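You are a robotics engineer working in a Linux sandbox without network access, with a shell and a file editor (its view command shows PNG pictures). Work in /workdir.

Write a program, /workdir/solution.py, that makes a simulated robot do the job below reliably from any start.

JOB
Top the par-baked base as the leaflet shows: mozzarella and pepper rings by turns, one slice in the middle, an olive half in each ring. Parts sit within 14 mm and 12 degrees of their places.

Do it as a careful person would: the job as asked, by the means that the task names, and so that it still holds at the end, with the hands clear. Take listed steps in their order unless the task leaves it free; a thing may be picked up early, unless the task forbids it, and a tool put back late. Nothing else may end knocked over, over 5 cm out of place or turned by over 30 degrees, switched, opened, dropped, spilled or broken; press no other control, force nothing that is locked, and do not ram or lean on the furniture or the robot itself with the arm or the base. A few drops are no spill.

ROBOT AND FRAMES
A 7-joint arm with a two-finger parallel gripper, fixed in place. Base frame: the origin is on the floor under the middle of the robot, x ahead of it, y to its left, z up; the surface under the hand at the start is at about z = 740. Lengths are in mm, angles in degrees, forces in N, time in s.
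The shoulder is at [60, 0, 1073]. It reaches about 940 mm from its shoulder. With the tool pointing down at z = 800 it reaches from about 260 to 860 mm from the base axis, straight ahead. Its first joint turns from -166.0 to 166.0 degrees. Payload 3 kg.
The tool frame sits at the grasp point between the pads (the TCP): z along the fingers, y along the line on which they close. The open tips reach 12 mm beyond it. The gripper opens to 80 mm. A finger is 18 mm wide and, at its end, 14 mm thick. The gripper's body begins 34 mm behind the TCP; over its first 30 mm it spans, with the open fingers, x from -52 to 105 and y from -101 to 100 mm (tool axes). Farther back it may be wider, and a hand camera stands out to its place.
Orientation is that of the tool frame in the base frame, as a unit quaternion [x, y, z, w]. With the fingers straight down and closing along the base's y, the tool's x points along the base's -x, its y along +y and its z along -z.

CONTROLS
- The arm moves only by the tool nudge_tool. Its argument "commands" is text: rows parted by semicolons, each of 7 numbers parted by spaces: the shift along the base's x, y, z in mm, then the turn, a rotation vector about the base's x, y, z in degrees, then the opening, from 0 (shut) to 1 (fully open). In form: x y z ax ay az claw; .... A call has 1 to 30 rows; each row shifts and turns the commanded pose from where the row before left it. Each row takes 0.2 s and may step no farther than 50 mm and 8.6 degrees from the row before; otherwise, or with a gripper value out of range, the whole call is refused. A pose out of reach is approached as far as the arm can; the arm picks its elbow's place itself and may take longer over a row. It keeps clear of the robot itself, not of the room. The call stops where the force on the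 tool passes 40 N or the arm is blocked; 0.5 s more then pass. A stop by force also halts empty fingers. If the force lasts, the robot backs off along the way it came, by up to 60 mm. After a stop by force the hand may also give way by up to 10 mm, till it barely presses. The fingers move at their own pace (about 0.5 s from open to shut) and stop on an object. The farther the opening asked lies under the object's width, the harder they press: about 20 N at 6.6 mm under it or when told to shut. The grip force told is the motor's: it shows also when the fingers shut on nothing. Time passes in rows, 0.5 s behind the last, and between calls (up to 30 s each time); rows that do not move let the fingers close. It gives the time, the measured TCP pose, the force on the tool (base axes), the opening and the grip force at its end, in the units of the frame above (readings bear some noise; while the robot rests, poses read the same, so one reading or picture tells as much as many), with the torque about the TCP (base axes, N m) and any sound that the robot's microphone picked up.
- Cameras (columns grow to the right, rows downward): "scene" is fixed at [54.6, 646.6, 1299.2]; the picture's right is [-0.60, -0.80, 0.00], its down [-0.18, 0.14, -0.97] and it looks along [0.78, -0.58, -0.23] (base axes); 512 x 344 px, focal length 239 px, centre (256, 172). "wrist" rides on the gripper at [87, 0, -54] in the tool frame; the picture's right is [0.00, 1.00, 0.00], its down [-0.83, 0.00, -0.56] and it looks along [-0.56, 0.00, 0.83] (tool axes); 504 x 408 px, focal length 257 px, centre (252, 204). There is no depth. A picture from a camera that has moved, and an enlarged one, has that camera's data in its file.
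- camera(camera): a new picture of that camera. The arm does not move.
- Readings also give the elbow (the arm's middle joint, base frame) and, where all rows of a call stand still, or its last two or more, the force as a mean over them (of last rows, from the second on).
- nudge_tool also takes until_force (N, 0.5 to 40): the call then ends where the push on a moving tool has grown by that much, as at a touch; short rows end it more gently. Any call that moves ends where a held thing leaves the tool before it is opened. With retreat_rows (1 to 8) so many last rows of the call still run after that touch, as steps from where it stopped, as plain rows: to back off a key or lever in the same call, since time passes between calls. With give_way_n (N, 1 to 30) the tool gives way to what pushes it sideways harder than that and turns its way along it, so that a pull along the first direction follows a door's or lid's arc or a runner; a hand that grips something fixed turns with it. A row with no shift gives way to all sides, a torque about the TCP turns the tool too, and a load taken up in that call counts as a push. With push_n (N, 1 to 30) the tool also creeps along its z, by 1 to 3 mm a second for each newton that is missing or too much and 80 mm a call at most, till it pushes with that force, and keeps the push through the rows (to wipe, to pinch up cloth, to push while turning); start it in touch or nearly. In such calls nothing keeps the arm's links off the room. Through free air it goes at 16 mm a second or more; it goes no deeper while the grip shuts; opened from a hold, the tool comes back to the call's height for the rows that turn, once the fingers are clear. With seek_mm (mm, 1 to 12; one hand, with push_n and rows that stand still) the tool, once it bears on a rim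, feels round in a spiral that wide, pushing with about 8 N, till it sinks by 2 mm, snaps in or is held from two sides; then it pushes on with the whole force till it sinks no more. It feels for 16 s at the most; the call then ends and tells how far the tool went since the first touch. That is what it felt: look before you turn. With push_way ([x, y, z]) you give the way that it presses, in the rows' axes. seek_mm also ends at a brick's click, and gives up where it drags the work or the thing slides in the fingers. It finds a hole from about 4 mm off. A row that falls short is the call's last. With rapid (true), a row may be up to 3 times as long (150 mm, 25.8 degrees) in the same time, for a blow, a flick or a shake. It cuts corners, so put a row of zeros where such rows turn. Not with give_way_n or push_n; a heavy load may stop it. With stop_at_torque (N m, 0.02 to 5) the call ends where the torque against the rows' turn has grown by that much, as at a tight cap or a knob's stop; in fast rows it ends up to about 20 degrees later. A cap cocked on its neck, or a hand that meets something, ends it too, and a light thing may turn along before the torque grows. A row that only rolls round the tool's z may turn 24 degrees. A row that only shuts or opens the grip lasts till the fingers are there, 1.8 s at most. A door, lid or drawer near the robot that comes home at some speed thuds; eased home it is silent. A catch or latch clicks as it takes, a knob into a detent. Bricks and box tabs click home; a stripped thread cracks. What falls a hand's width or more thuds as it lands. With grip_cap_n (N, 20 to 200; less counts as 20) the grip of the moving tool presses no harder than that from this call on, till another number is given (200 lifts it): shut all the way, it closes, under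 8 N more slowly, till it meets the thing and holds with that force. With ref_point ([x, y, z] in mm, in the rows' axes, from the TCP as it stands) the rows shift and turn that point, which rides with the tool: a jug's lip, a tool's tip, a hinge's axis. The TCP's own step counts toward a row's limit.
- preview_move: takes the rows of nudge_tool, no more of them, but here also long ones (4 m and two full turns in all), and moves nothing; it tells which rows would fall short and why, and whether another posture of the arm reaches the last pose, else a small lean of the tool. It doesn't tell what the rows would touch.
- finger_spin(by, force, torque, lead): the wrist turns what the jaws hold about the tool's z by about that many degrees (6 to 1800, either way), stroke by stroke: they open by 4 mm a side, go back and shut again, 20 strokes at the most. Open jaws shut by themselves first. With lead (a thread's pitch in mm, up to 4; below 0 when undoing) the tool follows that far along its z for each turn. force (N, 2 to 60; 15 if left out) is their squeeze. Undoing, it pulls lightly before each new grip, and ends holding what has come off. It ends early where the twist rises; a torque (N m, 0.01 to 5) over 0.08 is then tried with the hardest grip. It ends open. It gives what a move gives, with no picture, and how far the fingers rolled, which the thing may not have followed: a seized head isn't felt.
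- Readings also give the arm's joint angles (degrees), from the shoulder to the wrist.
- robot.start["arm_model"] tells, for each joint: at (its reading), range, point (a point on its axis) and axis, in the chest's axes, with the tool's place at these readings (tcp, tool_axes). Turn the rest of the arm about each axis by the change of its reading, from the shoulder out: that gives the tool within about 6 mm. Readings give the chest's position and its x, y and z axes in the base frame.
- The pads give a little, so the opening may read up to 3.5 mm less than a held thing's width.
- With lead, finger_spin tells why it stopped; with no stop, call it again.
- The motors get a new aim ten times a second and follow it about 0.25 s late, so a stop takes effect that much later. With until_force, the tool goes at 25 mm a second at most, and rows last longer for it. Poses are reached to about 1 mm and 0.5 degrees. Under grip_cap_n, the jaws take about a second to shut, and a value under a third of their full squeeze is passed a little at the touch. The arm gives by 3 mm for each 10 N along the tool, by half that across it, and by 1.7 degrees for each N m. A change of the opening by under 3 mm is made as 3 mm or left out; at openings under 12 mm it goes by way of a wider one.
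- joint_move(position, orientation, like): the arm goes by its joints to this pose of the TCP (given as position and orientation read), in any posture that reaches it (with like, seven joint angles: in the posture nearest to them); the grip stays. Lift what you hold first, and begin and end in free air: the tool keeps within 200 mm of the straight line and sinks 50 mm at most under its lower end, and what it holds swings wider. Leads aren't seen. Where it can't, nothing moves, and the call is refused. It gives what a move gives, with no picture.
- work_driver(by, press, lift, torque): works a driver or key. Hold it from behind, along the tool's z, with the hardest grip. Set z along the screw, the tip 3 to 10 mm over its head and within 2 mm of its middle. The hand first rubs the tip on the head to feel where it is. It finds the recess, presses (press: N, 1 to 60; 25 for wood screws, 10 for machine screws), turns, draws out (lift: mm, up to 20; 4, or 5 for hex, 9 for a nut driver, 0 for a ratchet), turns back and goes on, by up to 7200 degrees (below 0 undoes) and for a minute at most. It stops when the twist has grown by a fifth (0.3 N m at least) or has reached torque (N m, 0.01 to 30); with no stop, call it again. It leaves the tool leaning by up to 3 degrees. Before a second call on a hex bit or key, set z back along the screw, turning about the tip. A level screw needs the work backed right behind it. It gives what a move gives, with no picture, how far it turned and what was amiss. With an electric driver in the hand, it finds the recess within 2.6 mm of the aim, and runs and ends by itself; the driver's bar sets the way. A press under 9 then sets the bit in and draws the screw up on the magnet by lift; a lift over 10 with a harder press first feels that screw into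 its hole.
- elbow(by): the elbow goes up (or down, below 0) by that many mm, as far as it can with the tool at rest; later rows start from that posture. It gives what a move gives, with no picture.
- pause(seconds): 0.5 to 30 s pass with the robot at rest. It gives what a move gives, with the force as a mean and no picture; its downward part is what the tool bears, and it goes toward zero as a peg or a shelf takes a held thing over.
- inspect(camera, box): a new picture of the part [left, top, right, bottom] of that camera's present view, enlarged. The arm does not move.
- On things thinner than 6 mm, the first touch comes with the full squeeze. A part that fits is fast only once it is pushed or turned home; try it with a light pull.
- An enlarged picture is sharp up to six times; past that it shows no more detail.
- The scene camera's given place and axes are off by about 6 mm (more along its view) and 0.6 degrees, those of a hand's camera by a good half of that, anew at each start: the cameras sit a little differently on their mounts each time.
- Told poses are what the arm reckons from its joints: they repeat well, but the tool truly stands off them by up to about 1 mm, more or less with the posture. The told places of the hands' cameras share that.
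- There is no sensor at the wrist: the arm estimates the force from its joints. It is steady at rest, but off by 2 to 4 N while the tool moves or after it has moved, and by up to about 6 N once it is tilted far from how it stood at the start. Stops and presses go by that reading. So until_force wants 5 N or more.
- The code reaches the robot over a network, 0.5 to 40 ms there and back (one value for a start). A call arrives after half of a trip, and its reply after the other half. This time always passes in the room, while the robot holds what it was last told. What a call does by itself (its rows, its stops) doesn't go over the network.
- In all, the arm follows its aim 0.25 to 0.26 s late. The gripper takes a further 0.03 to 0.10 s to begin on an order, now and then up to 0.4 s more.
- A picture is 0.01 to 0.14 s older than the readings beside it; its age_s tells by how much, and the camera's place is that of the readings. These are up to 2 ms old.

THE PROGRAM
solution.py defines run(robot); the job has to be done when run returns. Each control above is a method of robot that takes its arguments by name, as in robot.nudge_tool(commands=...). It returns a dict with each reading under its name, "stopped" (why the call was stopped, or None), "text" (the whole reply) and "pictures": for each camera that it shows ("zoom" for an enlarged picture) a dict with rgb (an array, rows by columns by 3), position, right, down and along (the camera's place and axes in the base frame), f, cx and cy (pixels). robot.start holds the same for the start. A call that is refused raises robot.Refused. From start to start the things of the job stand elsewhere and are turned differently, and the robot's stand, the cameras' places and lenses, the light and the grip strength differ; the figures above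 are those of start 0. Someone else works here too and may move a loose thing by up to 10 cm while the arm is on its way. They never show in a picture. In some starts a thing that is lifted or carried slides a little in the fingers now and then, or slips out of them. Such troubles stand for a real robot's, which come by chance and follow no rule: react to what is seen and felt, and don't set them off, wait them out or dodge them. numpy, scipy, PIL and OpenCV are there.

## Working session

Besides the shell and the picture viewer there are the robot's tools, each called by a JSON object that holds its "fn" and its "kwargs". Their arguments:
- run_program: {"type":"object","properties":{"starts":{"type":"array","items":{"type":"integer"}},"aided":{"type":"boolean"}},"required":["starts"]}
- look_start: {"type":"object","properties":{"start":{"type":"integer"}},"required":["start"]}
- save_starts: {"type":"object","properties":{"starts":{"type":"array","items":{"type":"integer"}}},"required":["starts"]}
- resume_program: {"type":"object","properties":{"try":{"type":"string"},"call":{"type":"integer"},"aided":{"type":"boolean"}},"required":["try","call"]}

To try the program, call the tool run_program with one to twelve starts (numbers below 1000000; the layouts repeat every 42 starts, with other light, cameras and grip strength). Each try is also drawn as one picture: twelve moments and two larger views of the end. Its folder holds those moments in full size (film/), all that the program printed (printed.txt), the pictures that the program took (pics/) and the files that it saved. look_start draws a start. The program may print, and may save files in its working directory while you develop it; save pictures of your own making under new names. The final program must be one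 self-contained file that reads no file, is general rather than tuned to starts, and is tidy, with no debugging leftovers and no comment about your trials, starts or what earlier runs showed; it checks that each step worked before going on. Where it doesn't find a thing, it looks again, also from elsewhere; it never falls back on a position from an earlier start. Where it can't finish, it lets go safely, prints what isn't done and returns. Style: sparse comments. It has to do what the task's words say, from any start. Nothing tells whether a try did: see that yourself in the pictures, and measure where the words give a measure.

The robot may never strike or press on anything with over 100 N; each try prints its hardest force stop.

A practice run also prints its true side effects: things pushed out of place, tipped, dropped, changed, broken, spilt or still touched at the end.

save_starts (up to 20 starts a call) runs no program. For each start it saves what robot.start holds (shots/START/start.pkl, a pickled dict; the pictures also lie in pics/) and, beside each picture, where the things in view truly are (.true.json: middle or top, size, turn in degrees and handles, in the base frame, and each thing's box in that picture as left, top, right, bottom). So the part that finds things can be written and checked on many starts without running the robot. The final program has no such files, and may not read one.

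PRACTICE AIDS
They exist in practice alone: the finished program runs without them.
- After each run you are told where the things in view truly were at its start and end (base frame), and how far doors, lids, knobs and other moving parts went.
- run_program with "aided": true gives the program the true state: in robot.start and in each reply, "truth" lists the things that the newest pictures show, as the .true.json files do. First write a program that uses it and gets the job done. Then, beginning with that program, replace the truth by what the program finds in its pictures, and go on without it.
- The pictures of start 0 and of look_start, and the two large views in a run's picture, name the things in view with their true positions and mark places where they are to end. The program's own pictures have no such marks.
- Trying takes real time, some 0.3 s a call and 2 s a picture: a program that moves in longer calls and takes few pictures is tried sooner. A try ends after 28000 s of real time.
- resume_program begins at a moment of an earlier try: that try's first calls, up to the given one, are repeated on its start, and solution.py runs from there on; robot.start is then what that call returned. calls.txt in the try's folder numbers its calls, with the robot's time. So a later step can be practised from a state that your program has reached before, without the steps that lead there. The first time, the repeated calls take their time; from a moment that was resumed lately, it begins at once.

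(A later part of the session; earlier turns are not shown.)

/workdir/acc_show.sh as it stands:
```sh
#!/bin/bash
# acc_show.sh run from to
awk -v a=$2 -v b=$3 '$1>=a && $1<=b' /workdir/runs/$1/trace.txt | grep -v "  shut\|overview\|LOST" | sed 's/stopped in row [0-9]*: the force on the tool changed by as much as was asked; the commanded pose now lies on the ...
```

{"fn": "run_program", "kwargs": {"starts": [124,134,135,136,137,138,139,140,141,142,143,144]}}

```text
start 124: the program ran to its end; ended at 342 s after 275 calls; force stops 0; side effects: none; picture: runs/038_start124/film.png
truly, at the start (base frame, mm): mozzarella slice middle [583.0, 206.0, 749.0], turned -43.0 degrees; mozzarella slice middle [622.0, 288.0, 749.0], turned 55.0 degrees; mozzarella slice middle [668.0, 209.0, 749.0], turned 12.0 degrees; mozzarella slice middle [707.0, 291.0, 749.0], turned 173.0 degrees; mozzarella slice middle [753.0, 213.0, 749.0], turned -160.0 degrees; green pepper ring middle [774.0, -224.0, 748.0], turned -44.0 degrees; green pepper ring middle [759.0, -338.0, 748.0], turned -135.0 degrees; green pepper ring middle [672.0, -250.0, 748.0], turned 26.0 degrees; green pepper ring middle [672.0, -330.0, 748.0], turned 17.0 degrees; black olive half middle [609.0, -255.0, 749.0], turned 178.0 degrees; black olive half middle [609.0, -361.0, 749.0], turned -116.0 degrees; black olive half middle [545.0, -281.0, 749.0], turned 53.0 degrees; black olive half middle [567.0, -325.0, 749.0], turned 165.0 degrees; par-baked base middle [662.0, -20.0, 759.0], turned -90.0 degrees; round serving board middle [662.0, -20.0, 746.0], turned -90.0 degrees
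truly, at the end (base frame, mm): mozzarella slice middle [717.0, 32.0, 764.0], turned -58.0 degrees; mozzarella slice middle [664.0, -20.0, 764.0], turned 33.0 degrees; mozzarella slice middle [609.0, 33.0, 764.0], turned -56.0 degrees; mozzarella slice middle [716.0, -74.0, 764.0], turned 114.0 degrees; mozzarella slice middle [610.0, -75.0, 764.0], turned -168.0 degrees; green pepper ring middle [663.0, -96.0, 763.0], turned 0.0 degrees; green pepper ring middle [741.0, -21.0, 763.0], turned -90.0 degrees; green pepper ring middle [588.0, -21.0, 763.0], turned 90.0 degrees; green pepper ring middle [664.0, 55.0, 763.0], turned 90.0 degrees; black olive half middle [665.0, 56.0, 764.0], turned -89.0 degrees; black olive half middle [588.0, -20.0, 764.0], turned -90.0 degrees; black olive half middle [664.0, -96.0, 764.0], turned 90.0 degrees; black olive half middle [741.0, -20.0, 764.0], turned -87.0 degrees; par-baked base middle [662.0, -20.0, 759.0], turned -90.0 degrees; round serving board middle [662.0, -20.0, 746.0], turned -90.0 degrees; black tray middle [666.0, 249.0, 745.0], turned -88.0 degrees

start 134: the program ran to its end; ended at 345 s after 278 calls; force stops 0; side effects: none; picture: runs/038_start134/film.png
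truly, at the start (base frame, mm): mozzarella slice middle [569.0, 170.0, 749.0], turned -46.0 degrees; mozzarella slice middle [612.0, 250.0, 749.0], turned 52.0 degrees; mozzarella slice middle [654.0, 169.0, 749.0], turned 9.0 degrees; mozzarella slice middle [698.0, 249.0, 749.0], turned 170.0 degrees; mozzarella slice middle [739.0, 168.0, 749.0], turned -163.0 degrees; green pepper ring middle [759.0, -330.0, 748.0], turned 40.0 degrees; green pepper ring middle [753.0, -410.0, 748.0], turned 87.0 degrees; green pepper ring middle [679.0, -324.0, 748.0], turned 21.0 degrees; green pepper ring middle [673.0, -404.0, 748.0], turned 12.0 degrees; black olive half middle [616.0, -324.0, 749.0], turned 174.0 degrees; black olive half middle [610.0, -394.0, 749.0], turned 164.0 degrees; black olive half middle [557.0, -301.0, 749.0], turned 114.0 degrees; black olive half middle [521.0, -380.0, 745.0], turned -53.0 degrees
truly, at the end (base frame, mm): mozzarella slice middle [663.0, -70.0, 764.0], turned -64.0 degrees; mozzarella slice middle [716.0, -16.0, 764.0], turned 33.0 degrees; mozzarella slice middle [716.0, -124.0, 764.0], turned -44.0 degrees; mozzarella slice middle [606.0, -123.0, 764.0], turned 163.0 degrees; mozzarella slice middle [609.0, -17.0, 764.0], turned 145.0 degrees; green pepper ring middle [661.0, 7.0, 763.0], turned 90.0 degrees; green pepper ring middle [664.0, -148.0, 763.0], turned 90.0 degrees; green pepper ring middle [738.0, -71.0, 763.0], turned 0.0 degrees; green pepper ring middle [587.0, -70.0, 763.0], turned 0.0 degrees; black olive half middle [737.0, -71.0, 764.0], turned -89.0 degrees; black olive half middle [661.0, 6.0, 764.0], turned -90.0 degrees; black olive half middle [586.0, -70.0, 764.0], turned 89.0 degrees; black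 olive half middle [662.0, -148.0, 764.0], turned -90.0 degrees; par-baked base middle [662.0, -70.0, 759.0], turned -90.0 degrees; round serving board middle [662.0, -70.0, 746.0], turned -90.0 degrees; black tray middle [655.0, 209.0, 745.0], turned -91.0 degrees

start 135: the program ran to its end; ended at 309 s after 246 calls; force stops 0; side effects: none; picture: runs/038_start135/film.png
truly, at the start (base frame, mm): mozzarella slice middle [589.0, 276.0, 749.0], turned -45.0 degrees; mozzarella slice middle [632.0, 356.0, 749.0], turned 53.0 degrees; mozzarella slice middle [674.0, 276.0, 749.0], turned 9.0 degrees; mozzarella slice middle [718.0, 355.0, 749.0], turned 171.0 degrees; mozzarella slice middle [759.0, 275.0, 749.0], turned -162.0 degrees; green pepper ring middle [752.0, -200.0, 748.0], turned 44.0 degrees; green pepper ring middle [770.0, -283.0, 748.0], turned -104.0 degrees; green pepper ring middle [667.0, -187.0, 748.0], turned 78.0 degrees; green pepper ring middle [677.0, -306.0, 748.0], turned 163.0 degrees; black olive half middle [609.0, -205.0, 749.0], turned 178.0 degrees; black olive half middle [609.0, -275.0, 749.0], turned 168.0 degrees; black olive half middle [567.0, -205.0, 749.0], turned 167.0 degrees; black olive half middle [567.0, -275.0, 749.0], turned 165.0 degrees; white tray middle [667.0, -240.0, 745.0], turned -90.0 degrees
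truly, at the end (base frame, mm): mozzarella slice middle [716.0, -23.0, 764.0], turned -113.0 degrees; mozzarella slice middle [716.0, 85.0, 764.0], turned 41.0 degrees; mozzarella slice middle [610.0, 84.0, 764.0], turned -51.0 degrees; mozzarella slice middle [608.0, -23.0, 764.0], turned 148.0 degrees; mozzarella slice middle [662.0, 31.0, 764.0], turned 177.0 degrees; green pepper ring middle [662.0, 106.0, 763.0], turned 90.0 degrees; green pepper ring middle [663.0, -44.0, 763.0], turned -90.0 degrees; green pepper ring middle [591.0, 26.0, 763.0], turned 90.0 degrees; green pepper ring middle [739.0, 30.0, 763.0], turned -180.0 degrees; black olive half middle [662.0, 105.0, 764.0], turned -90.0 degrees; black olive half middle [738.0, 30.0, 764.0], turned -88.0 degrees; black olive half middle [662.0, -44.0, 764.0], turned -90.0 degrees; black olive half middle [591.0, 26.0, 764.0], turned -91.0 degrees; par-baked base middle [662.0, 30.0, 759.0], turned -90.0 degrees; round serving board middle [662.0, 30.0, 746.0], turned -90.0 degrees; white tray middle [668.0, -240.0, 745.0], turned -90.0 degrees

start 136: the program ran to its end; ended at 353 s after 274 calls; force stops 0; side effects: none; picture: runs/038_start136/film.png
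truly, at the start (base frame, mm): mozzarella slice middle [173.0, 707.0, 749.0], turned -3.0 degrees; mozzarella slice middle [151.0, 794.0, 749.0], turned 95.0 degrees; mozzarella slice middle [237.0, 763.0, 749.0], turned 51.0 degrees; mozzarella slice middle [216.0, 851.0, 749.0], turned -147.0 degrees; mozzarella slice middle [300.0, 820.0, 749.0], turned -120.0 degrees; green pepper ring middle [652.0, 505.0, 748.0], turned -17.0 degrees; green pepper ring middle [719.0, 429.0, 748.0], turned 16.0 degrees; green pepper ring middle [581.0, 440.0, 748.0], turned 71.0 degrees; green pepper ring middle [638.0, 383.0, 748.0], turned 62.0 degrees; black olive half middle [540.0, 392.0, 749.0], turned -137.0 degrees; black olive half middle [619.0, 306.0, 749.0], turned 33.0 degrees; black olive half middle [511.0, 362.0, 749.0], turned -148.0 degrees; black olive half middle [525.0, 323.0, 749.0], turned -136.0 degrees; white tray middle [606.0, 408.0, 745.0], turned -45.0 degrees; par-baked base middle [412.0, 595.0, 759.0], turned -45.0 degrees; napkin middle [801.0, 206.0, 756.0], its own corners [[852.0, 211.0, 741.0], [857.0, 133.0, 756.0], [706.0, 153.0, 741.0], [781.0, 364.0, 741.0]], 34% lying open
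truly, at the end (base frame, mm): mozzarella slice middle [486.0, 592.0, 764.0], turned -73.0 degrees; mozzarella slice middle [412.0, 594.0, 764.0], turned 85.0 degrees; mozzarella slice middle [411.0, 518.0, 764.0], turned 35.0 degrees; mozzarella slice middle [415.0, 671.0, 764.0], turned -156.0 degrees; mozzarella slice middle [336.0, 598.0, 764.0], turned 141.0 degrees; green pepper ring middle [469.0, 646.0, 763.0], turned 43.0 degrees; green pepper ring middle [464.0, 539.0, 763.0], turned 44.0 degrees; green pepper ring middle [358.0, 544.0, 763.0], turned 134.0 degrees; green pepper ring middle [361.0, 651.0, 763.0], turned 42.0 degrees; black olive half middle [363.0, 650.0, 764.0], turned -47.0 degrees; black olive half middle [465.0, 538.0, 764.0], turned 133.0 degrees; black olive half middle [469.0, 647.0, 764.0], turned -46.0 degrees; black olive half middle [358.0, 544.0, 764.0], turned -49.0 degrees; par-baked base middle [412.0, 595.0, 759.0], turned -45.0 degrees; round serving board middle [412.0, 595.0, 746.0], turned -45.0 degrees; white tray middle [606.0, 408.0, 745.0], turned -45.0 degrees

start 137: the program ran to its end; ended at 371 s after 296 calls; force stops 0; side effects: none; picture: runs/038_start137/film.png
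truly, at the start (base frame, mm): mozzarella slice middle [333.0, 576.0, 749.0], turned 4.0 degrees; mozzarella slice middle [300.0, 661.0, 749.0], turned 102.0 degrees; mozzarella slice middle [388.0, 640.0, 749.0], turned 58.0 degrees; mozzarella slice middle [357.0, 725.0, 749.0], turned -140.0 degrees; mozzarella slice middle [457.0, 713.0, 749.0], turned -175.0 degrees; green pepper ring middle [791.0, 348.0, 748.0], turned 85.0 degrees; green pepper ring middle [843.0, 287.0, 748.0], turned 132.0 degrees; green pepper ring middle [730.0, 296.0, 748.0], turned 66.0 degrees; green pepper ring middle [782.0, 235.0, 748.0], turned 57.0 degrees; black olive half middle [686.0, 252.0, 749.0], turned -141.0 degrees; black olive half middle [731.0, 198.0, 749.0], turned -151.0 degrees; black olive half middle [620.0, 245.0, 749.0], turned -162.0 degrees; black olive half middle [690.0, 151.0, 749.0], turned 81.0 degrees; par-baked base middle [553.0, 454.0, 759.0], turned -45.0 degrees; round serving board middle [553.0, 454.0, 746.0], turned -45.0 degrees
truly, at the end (base frame, mm): mozzarella slice middle [554.0, 528.0, 764.0], turned -4.0 degrees; mozzarella slice middle [631.0, 454.0, 764.0], turned 42.0 degrees; mozzarella slice middle [554.0, 378.0, 764.0], turned 52.0 degrees; mozzarella slice middle [558.0, 460.0, 764.0], turned -154.0 degrees; mozzarella slice middle [478.0, 455.0, 764.0], turned 109.0 degrees; green pepper ring middle [610.0, 508.0, 763.0], turned 45.0 degrees; green pepper ring middle [608.0, 400.0, 763.0], turned 136.0 degrees; green pepper ring middle [501.0, 508.0, 763.0], turned 45.0 degrees; green pepper ring middle [501.0, 400.0, 763.0], turned 44.0 degrees; black olive half middle [501.0, 509.0, 764.0], turned -46.0 degrees; black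 olive half middle [609.0, 510.0, 764.0], turned -44.0 degrees; black olive half middle [609.0, 400.0, 764.0], turned 134.0 degrees; black olive half middle [501.0, 401.0, 764.0], turned 133.0 degrees; par-baked base middle [553.0, 454.0, 759.0], turned -45.0 degrees; round serving board middle [553.0, 454.0, 746.0], turned -45.0 degrees

start 138: the program ran to its end; ended at 323 s after 261 calls; force stops 0; side effects: none; picture: runs/038_start138/film.png
truly, at the start (base frame, mm): mozzarella slice middle [622.0, 228.0, 749.0], turned -43.0 degrees; mozzarella slice middle [661.0, 309.0, 749.0], turned 55.0 degrees; mozzarella slice middle [707.0, 231.0, 749.0], turned 11.0 degrees; mozzarella slice middle [747.0, 312.0, 749.0], turned 173.0 degrees; mozzarella slice middle [792.0, 234.0, 749.0], turned -160.0 degrees; green pepper ring middle [800.0, -249.0, 748.0], turned 46.0 degrees; green pepper ring middle [803.0, -329.0, 748.0], turned 94.0 degrees; green pepper ring middle [720.0, -252.0, 748.0], turned 27.0 degrees; green pepper ring middle [723.0, -332.0, 748.0], turned 19.0 degrees; black olive half middle [658.0, -259.0, 749.0], turned 180.0 degrees; black olive half middle [660.0, -329.0, 749.0], turned 170.0 degrees; black olive half middle [612.0, -276.0, 749.0], turned 52.0 degrees; black olive half middle [623.0, -371.0, 749.0], turned 58.0 degrees; par-baked base middle [712.0, -20.0, 759.0], turned -90.0 degrees; round serving board middle [712.0, -20.0, 746.0], turned -90.0 degrees
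truly, at the end (base frame, mm): mozzarella slice middle [711.0, -20.0, 764.0], turned -56.0 degrees; mozzarella slice middle [768.0, 37.0, 764.0], turned 42.0 degrees; mozzarella slice middle [768.0, -73.0, 764.0], turned -47.0 degrees; mozzarella slice middle [660.0, -74.0, 764.0], turned 160.0 degrees; mozzarella slice middle [657.0, 32.0, 764.0], turned 142.0 degrees; green pepper ring middle [789.0, -17.0, 763.0], turned 91.0 degrees; green pepper ring middle [714.0, -96.0, 763.0], turned 92.0 degrees; green pepper ring middle [710.0, 56.0, 763.0], turned 91.0 degrees; green pepper ring middle [637.0, -23.0, 763.0], turned 1.0 degrees; black olive half middle [708.0, 56.0, 764.0], turned -88.0 degrees; black olive half middle [787.0, -17.0, 764.0], turned -87.0 degrees; black olive half middle [636.0, -24.0, 764.0], turned 92.0 degrees; black olive half middle [713.0, -97.0, 764.0], turned 92.0 degrees; par-baked base middle [712.0, -20.0, 759.0], turned -90.0 degrees; round serving board middle [712.0, -20.0, 746.0], turned -90.0 degrees

start 139: the program ran to its end; ended at 317 s after 241 calls; force stops 0; side effects: none; picture: runs/038_start139/film.png
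truly, at the start (base frame, mm): mozzarella slice middle [279.0, 634.0, 749.0], turned 6.0 degrees; mozzarella slice middle [243.0, 717.0, 749.0], turned 104.0 degrees; mozzarella slice middle [332.0, 700.0, 749.0], turned 61.0 degrees; mozzarella slice middle [297.0, 784.0, 749.0], turned -138.0 degrees; mozzarella slice middle [382.0, 780.0, 749.0], turned 66.0 degrees; green pepper ring middle [709.0, 426.0, 748.0], turned 89.0 degrees; green pepper ring middle [784.0, 354.0, 748.0], turned -161.0 degrees; green pepper ring middle [652.0, 369.0, 748.0], turned 71.0 degrees; green pepper ring middle [709.0, 313.0, 748.0], turned 62.0 degrees; black olive half middle [611.0, 321.0, 749.0], turned -137.0 degrees; black olive half middle [660.0, 272.0, 749.0], turned -147.0 degrees; black olive half middle [559.0, 298.0, 749.0], turned 101.0 degrees; black olive half middle [642.0, 233.0, 749.0], turned -97.0 degrees; par-baked base middle [482.0, 525.0, 759.0], turned -45.0 degrees; round serving board middle [482.0, 525.0, 746.0], turned -45.0 degrees; white tray middle [677.0, 337.0, 745.0], turned -45.0 degrees
truly, at the end (base frame, mm): mozzarella slice middle [557.0, 525.0, 764.0], turned -54.0 degrees; mozzarella slice middle [481.0, 449.0, 764.0], turned 79.0 degrees; mozzarella slice middle [482.0, 524.0, 764.0], turned 47.0 degrees; mozzarella slice middle [406.0, 525.0, 764.0], turned 140.0 degrees; mozzarella slice middle [483.0, 601.0, 764.0], turned -54.0 degrees; green pepper ring middle [429.0, 579.0, 763.0], turned 135.0 degrees; green pepper ring middle [535.0, 471.0, 763.0], turned 135.0 degrees; green pepper ring middle [536.0, 578.0, 763.0], turned 134.0 degrees; green pepper ring middle [427.0, 471.0, 763.0], turned 45.0 degrees; black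 olive half middle [429.0, 577.0, 764.0], turned -44.0 degrees; black olive half middle [428.0, 469.0, 764.0], turned -46.0 degrees; black olive half middle [537.0, 577.0, 764.0], turned 137.0 degrees; black olive half middle [536.0, 469.0, 764.0], turned -45.0 degrees; par-baked base middle [482.0, 525.0, 759.0], turned -45.0 degrees; round serving board middle [482.0, 525.0, 746.0], turned -45.0 degrees

start 140: the program ran to its end; ended at 326 s after 253 calls; force stops 0; side effects: none; picture: runs/038_start140/film.png
truly, at the start (base frame, mm): mozzarella slice middle [563.0, 295.0, 749.0], turned 68.0 degrees; mozzarella slice middle [623.0, 379.0, 749.0], turned 57.0 degrees; mozzarella slice middle [671.0, 302.0, 749.0], turned 13.0 degrees; mozzarella slice middle [709.0, 384.0, 749.0], turned 175.0 degrees; mozzarella slice middle [756.0, 307.0, 749.0], turned -158.0 degrees; green pepper ring middle [758.0, -169.0, 748.0], turned 32.0 degrees; green pepper ring middle [742.0, -247.0, 748.0], turned 80.0 degrees; green pepper ring middle [680.0, -152.0, 748.0], turned 14.0 degrees; green pepper ring middle [634.0, -249.0, 748.0], turned -37.0 degrees; black olive half middle [618.0, -144.0, 749.0], turned 166.0 degrees; black olive half middle [585.0, -294.0, 745.0], turned 115.0 degrees; black olive half middle [573.0, -100.0, 749.0], turned 103.0 degrees; black olive half middle [548.0, -194.0, 749.0], turned -172.0 degrees; par-baked base middle [662.0, 80.0, 759.0], turned -90.0 degrees; round serving board middle [662.0, 80.0, 746.0], turned -90.0 degrees; black tray middle [668.0, 342.0, 745.0], turned -86.0 degrees
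truly, at the end (base frame, mm): mozzarella slice middle [663.0, 81.0, 764.0], turned 78.0 degrees; mozzarella slice middle [717.0, 135.0, 764.0], turned 34.0 degrees; mozzarella slice middle [609.0, 28.0, 764.0], turned -12.0 degrees; mozzarella slice middle [717.0, 27.0, 764.0], turned 107.0 degrees; mozzarella slice middle [610.0, 135.0, 764.0], turned 145.0 degrees; green pepper ring middle [586.0, 80.0, 763.0], turned 90.0 degrees; green pepper ring middle [663.0, 158.0, 763.0], turned 90.0 degrees; green pepper ring middle [739.0, 81.0, 763.0], turned 0.0 degrees; green pepper ring middle [663.0, 6.0, 763.0], turned -91.0 degrees; black olive half middle [662.0, 157.0, 764.0], turned -89.0 degrees; black olive half middle [586.0, 81.0, 764.0], turned 90.0 degrees; black olive half middle [662.0, 5.0, 764.0], turned 91.0 degrees; black olive half middle [739.0, 81.0, 764.0], turned -88.0 degrees; par-baked base middle [662.0, 80.0, 759.0], turned -90.0 degrees; round serving board middle [662.0, 80.0, 746.0], turned -90.0 degrees; white tray middle [668.0, -190.0, 745.0], turned -102.0 degrees

start 141: the program ran to its end; ended at 366 s after 294 calls; force stops 0; side effects: none; picture: runs/038_start141/film.png
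truly, at the start (base frame, mm): mozzarella slice middle [578.0, 225.0, 749.0], turned -43.0 degrees; mozzarella slice middle [618.0, 307.0, 749.0], turned 55.0 degrees; mozzarella slice middle [663.0, 228.0, 749.0], turned 11.0 degrees; mozzarella slice middle [704.0, 310.0, 749.0], turned 173.0 degrees; mozzarella slice middle [748.0, 231.0, 749.0], turned -160.0 degrees; green pepper ring middle [778.0, -234.0, 748.0], turned 95.0 degrees; green pepper ring middle [780.0, -333.0, 748.0], turned -148.0 degrees; green pepper ring middle [686.0, -242.0, 748.0], turned 24.0 degrees; green pepper ring middle [683.0, -322.0, 748.0], turned 15.0 degrees; black olive half middle [622.0, -246.0, 749.0], turned 177.0 degrees; black olive half middle [629.0, -398.0, 745.0], turned 117.0 degrees; black olive half middle [558.0, -268.0, 749.0], turned -135.0 degrees; black olive half middle [522.0, -345.0, 745.0], turned -122.0 degrees; par-baked base middle [662.0, -20.0, 759.0], turned -90.0 degrees; round serving board middle [662.0, -20.0, 746.0], turned -90.0 degrees; black tray middle [662.0, 268.0, 745.0], turned -88.0 degrees
truly, at the end (base frame, mm): mozzarella slice middle [715.0, 32.0, 764.0], turned -65.0 degrees; mozzarella slice middle [663.0, -22.0, 764.0], turned 34.0 degrees; mozzarella slice middle [719.0, -75.0, 764.0], turned -60.0 degrees; mozzarella slice middle [608.0, 33.0, 764.0], turned 99.0 degrees; mozzarella slice middle [610.0, -75.0, 764.0], turned -174.0 degrees; green pepper ring middle [739.0, -18.0, 763.0], turned 91.0 degrees; green pepper ring middle [664.0, -97.0, 763.0], turned -180.0 degrees; green pepper ring middle [587.0, -21.0, 763.0], turned 91.0 degrees; green pepper ring middle [662.0, 55.0, 763.0], turned 89.0 degrees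; black olive half middle [663.0, 56.0, 764.0], turned -90.0 degrees; black olive half middle [739.0, -20.0, 764.0], turned 92.0 degrees; black olive half middle [664.0, -99.0, 764.0], turned -85.0 degrees; black olive half middle [588.0, -22.0, 764.0], turned -93.0 degrees; par-baked base middle [662.0, -20.0, 759.0], turned -90.0 degrees; round serving board middle [662.0, -20.0, 746.0], turned -90.0 degrees; black tray middle [662.0, 268.0, 745.0], turned -88.0 degrees

start 142: the program ran to its end; ended at 337 s after 258 calls; force stops 0; side effects: none; picture: runs/038_start142/film.png
truly, at the start (base frame, mm): mozzarella slice middle [258.0, 652.0, 749.0], turned 5.0 degrees; mozzarella slice middle [223.0, 736.0, 749.0], turned 103.0 degrees; mozzarella slice middle [312.0, 718.0, 749.0], turned 59.0 degrees; mozzarella slice middle [279.0, 802.0, 749.0], turned -139.0 degrees; mozzarella slice middle [367.0, 783.0, 749.0], turned -112.0 degrees; green pepper ring middle [716.0, 429.0, 748.0], turned 90.0 degrees; green pepper ring middle [773.0, 372.0, 748.0], turned 137.0 degrees; green pepper ring middle [660.0, 372.0, 748.0], turned 71.0 degrees; green pepper ring middle [716.0, 315.0, 748.0], turned 62.0 degrees; black olive half middle [619.0, 324.0, 749.0], turned -137.0 degrees; black olive half middle [668.0, 274.0, 749.0], turned -147.0 degrees; black olive half middle [555.0, 302.0, 749.0], turned -112.0 degrees; black olive half middle [639.0, 245.0, 749.0], turned -150.0 degrees; par-baked base middle [482.0, 525.0, 759.0], turned -45.0 degrees; round serving board middle [482.0, 525.0, 746.0], turned -45.0 degrees
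truly, at the end (base frame, mm): mozzarella slice middle [484.0, 523.0, 764.0], turned -11.0 degrees; mozzarella slice middle [559.0, 525.0, 764.0], turned 33.0 degrees; mozzarella slice middle [484.0, 448.0, 764.0], turned 44.0 degrees; mozzarella slice middle [406.0, 525.0, 764.0], turned 139.0 degrees; mozzarella slice middle [483.0, 599.0, 764.0], turned -105.0 degrees; green pepper ring middle [537.0, 583.0, 763.0], turned 135.0 degrees; green pepper ring middle [537.0, 472.0, 763.0], turned 45.0 degrees; green pepper ring middle [430.0, 579.0, 763.0], turned 45.0 degrees; green pepper ring middle [430.0, 472.0, 763.0], turned 135.0 degrees; black olive half middle [430.0, 579.0, 764.0], turned -45.0 degrees; black olive half middle [536.0, 582.0, 764.0], turned -42.0 degrees; black olive half middle [537.0, 472.0, 764.0], turned -46.0 degrees; black olive half middle [429.0, 474.0, 764.0], turned -46.0 degrees; par-baked base middle [482.0, 525.0, 759.0], turned -45.0 degrees; round serving board middle [482.0, 525.0, 746.0], turned -45.0 degrees

start 143: the program ran to its end; ended at 908 s after 644 calls; force stops 0; side effects: none; picture: runs/038_start143/film.png
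truly, at the start (base frame, mm): mozzarella slice middle [579.0, 221.0, 749.0], turned -138.0 degrees; mozzarella slice middle [637.0, 303.0, 749.0], turned 54.0 degrees; mozzarella slice middle [682.0, 224.0, 749.0], turned 11.0 degrees; mozzarella slice middle [723.0, 305.0, 749.0], turned 172.0 degrees; mozzarella slice middle [767.0, 226.0, 749.0], turned -161.0 degrees; green pepper ring middle [752.0, -250.0, 748.0], turned 45.0 degrees; green pepper ring middle [752.0, -330.0, 748.0], turned 92.0 degrees; green pepper ring middle [672.0, -250.0, 748.0], turned 26.0 degrees; green pepper ring middle [672.0, -330.0, 748.0], turned 17.0 degrees; black olive half middle [609.0, -255.0, 749.0], turned 178.0 degrees; black olive half middle [606.0, -399.0, 745.0], turned -50.0 degrees; black olive half middle [544.0, -263.0, 749.0], turned -101.0 degrees; black olive half middle [567.0, -325.0, 749.0], turned 165.0 degrees; par-baked base middle [662.0, -20.0, 759.0], turned -90.0 degrees; round serving board middle [662.0, -20.0, 746.0], turned -90.0 degrees; white tray middle [667.0, -290.0, 745.0], turned -90.0 degrees
truly, at the end (base frame, mm): mozzarella slice middle [663.0, -19.0, 764.0], turned -138.0 degrees; mozzarella slice middle [716.0, 34.0, 764.0], turned 32.0 degrees; mozzarella slice middle [610.0, 34.0, 764.0], turned -53.0 degrees; mozzarella slice middle [716.0, -73.0, 764.0], turned 113.0 degrees; mozzarella slice middle [609.0, -73.0, 764.0], turned -160.0 degrees; green pepper ring middle [662.0, 58.0, 763.0], turned 90.0 degrees; green pepper ring middle [586.0, -19.0, 763.0], turned 90.0 degrees; green pepper ring middle [738.0, -20.0, 763.0], turned 90.0 degrees; green pepper ring middle [662.0, -96.0, 763.0], turned 0.0 degrees; black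 olive half middle [737.0, -21.0, 764.0], turned -89.0 degrees; black olive half middle [585.0, -18.0, 764.0], turned -92.0 degrees; black olive half middle [652.0, -95.0, 764.0], turned -102.0 degrees; black olive half middle [661.0, 56.0, 764.0], turned -88.0 degrees; par-baked base middle [662.0, -20.0, 759.0], turned -90.0 degrees; round serving board middle [662.0, -20.0, 746.0], turned -90.0 degrees; white tray middle [668.0, -290.0, 745.0], turned -90.0 degrees
Not done: 1 x olive half not in place.

start 144: the program ran to its end; ended at 371 s after 297 calls; force stops 0; side effects: none; picture: runs/038_start144/film.png
truly, at the start (base frame, mm): mozzarella slice middle [574.0, 221.0, 749.0], turned -41.0 degrees; mozzarella slice middle [610.0, 304.0, 749.0], turned 57.0 degrees; mozzarella slice middle [659.0, 227.0, 749.0], turned 13.0 degrees; mozzarella slice middle [696.0, 310.0, 749.0], turned 175.0 degrees; mozzarella slice middle [743.0, 233.0, 749.0], turned -158.0 degrees; green pepper ring middle [765.0, -253.0, 748.0], turned -137.0 degrees; green pepper ring middle [784.0, -340.0, 748.0], turned -134.0 degrees; green pepper ring middle [672.0, -254.0, 748.0], turned 31.0 degrees; green pepper ring middle [681.0, -334.0, 748.0], turned 23.0 degrees; black olive half middle [610.0, -266.0, 749.0], turned -176.0 degrees; black olive half middle [623.0, -375.0, 749.0], turned 56.0 degrees; black olive half middle [545.0, -233.0, 749.0], turned -4.0 degrees; black olive half middle [558.0, -349.0, 749.0], turned -149.0 degrees
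truly, at the end (base frame, mm): mozzarella slice middle [716.0, 34.0, 764.0], turned -56.0 degrees; mozzarella slice middle [663.0, -20.0, 764.0], turned 34.0 degrees; mozzarella slice middle [716.0, -72.0, 764.0], turned -47.0 degrees; mozzarella slice middle [608.0, -73.0, 764.0], turned 152.0 degrees; mozzarella slice middle [609.0, 34.0, 764.0], turned 142.0 degrees; green pepper ring middle [663.0, 57.0, 763.0], turned -91.0 degrees; green pepper ring middle [662.0, -96.0, 763.0], turned -89.0 degrees; green pepper ring middle [739.0, -19.0, 763.0], turned 90.0 degrees; green pepper ring middle [586.0, -20.0, 763.0], turned 90.0 degrees; black olive half middle [663.0, 57.0, 764.0], turned -89.0 degrees; black olive half middle [740.0, -20.0, 764.0], turned 92.0 degrees; black olive half middle [663.0, -97.0, 764.0], turned 90.0 degrees; black olive half middle [587.0, -22.0, 764.0], turned -89.0 degrees; par-baked base middle [662.0, -20.0, 759.0], turned -90.0 degrees; round serving board middle [662.0, -20.0, 746.0], turned -90.0 degrees; black tray middle [656.0, 267.0, 745.0], turned -86.0 degrees
```

```bash
cd /workdir; ./acc_show.sh 038_start143 262 470 130 | head -70
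```

```text
266.9 pick olive [ 604.7 -398.2 740. ] yaw -51 m0.98 grip 92/0 w30/15.8 c1.8 now [ 0.1 -0.4] 0.92/1.00
271.4 hand [-1.4 1.1 13.7] yaw 33.6 m0.55/0.55 sw0.1 True w17.9 F7.6
273.2 hand [-1. 0.7 13.7] yaw 32.8 m0.56/0.56 sw0.0 True w17.9 F7.8
276.1 put [ 614.7 -258.9 744. ] drop 2.5 yaw 93 [ 0.1 0.5 -0.4]
279.5 -> [-0.4 -0.1 0. ] yaw 3.8 m1.00
286.1 pick olive [ 614.3 -259.1 744. ] yaw -52 m1.00 grip -52/0 w28/13.8 c0.2 now [-0.3 0.2] 1.00/1.00
291.8 hand [ 0. -0.7 14.7] yaw 3.2 m0.52/0.52 sw0.2 True w16.4 F8.3
294.4 hand [-1. -1.6 14.7] yaw 4.3 m0.50/0.59 sw0.3 True w16.4 F9.5
296.7 put [584.6 -19. 759. ] drop 10.0 yaw -94 [ 0.1 0.5 -0.1]
300.1 -> [-0.7 0.9 0. ] yaw -5.0 m0.89
304.8 push olive [ 542.6 -262. 744. ] (([ 519.1, -262. , 764.6]), ([ 545.1, -262. , 764.6]), '-0/0')
320.9 pick olive [ 553. -261.6 744. ] yaw 79 m1.00 grip 12/0 w32/18.1 c2.0 now [-0.3 -0.3] 1.00/1.00
325.7 hand [ 0.7 0.8 14. ] yaw 63.6 m0.58/0.58 sw0.2 True w20.7 F6.6
326.9 hand [ 0.4 0.6 14. ] yaw 63.5 m0.61/0.61 sw0.2 True w20.7 F5.9
329.8 put [ 593.6 -258.9 744. ] drop 2.5 yaw 12 [ 0.1 0.1 -0.1]
333.1 -> [-0.1 1.2 0. ] yaw 4.7 m1.00
338.1 pick olive [ 593.6 -258.2 744. ] yaw 79 m1.00 grip 79/0 w28/13.8 c0.2 now [-0.1 -0. ] 1.00/1.00
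342.7 hand [ 0.1 1. 14.8] yaw -0.9 m0.53/0.53 sw0.0 True w16.4 F9.3
344.7 STOP stopped in row 7: the held thing left the tool; the commanded pose is now the measured one [660.3 -95.4 795.3] [660.9 -
344.7 hand [-4. 2.9 14.8] yaw -46.3 m0.17/0.36 sw-0.0 False w12.5 F0.0
348.1 new olive [672.4 -91.4 759. ] [0. 0. 0.] m0.97 sw0.3 9
363.2 examine olive [672.4 -91.4 759. ] [0. 0. 0.] -> [673.4 -94.8 764.9] [0.53 0.02 0. ] m0.84/1.00 sw0.0
365.9 push olive [673.1 -94.4 764.9] (([696.6, -94.4, 782.6]), ([670.6, -94.4, 782.6]), '0/0')
383.3 gone olive [673.3 -95.1 764.9] m0.41 False False
383.3 new olive [651.3 -94.9 759. ] [0. 0. 0.] m0.88 sw-1.1 9
394.3 examine olive [651.3 -94.9 759. ] [0. 0. 0.] -> [647.9 -94.8 761. ] [-1.09 0.02 0. ] m0.74/1.00 sw0.4
399.0 push olive [648. -95.1 761. ] (([625.6, -95.1, 782.6]), ([651.6, -95.1, 782.6]), '0/-5')
423.8 examine olive [647.7 -94.6 761. ] [-1.09 0.02 0. ] -> [647.9 -94.8 760.6] [-1.03 -0.02 0. ] m0.74/1.00 sw0.4
426.6 push olive [647.6 -94.8 760.6] (([625.2, -94.8, 782.6]), ([651.2, -94.8, 782.6]), '0/-5')
455.8 examine olive [648. -94.8 760.6] [-1.03 -0.02 0. ] -> [648. -94.6 760.7] [-0.92 0.54 0. ] m0.76/1.00 sw0.6
460.3 pick olive [647.7 -94.1 760.7] yaw 255 m0.88 [-0.92 0.54 0. ] grip 150/-5 w33/18.5 c13.7 now [ 0.5 -0.7] 0.78/1.00
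467.4 hand [ 7.7 -2.9 22. ] yaw 6.9 m0.23/0.92 sw0.5 False w19.1 F0.0
```

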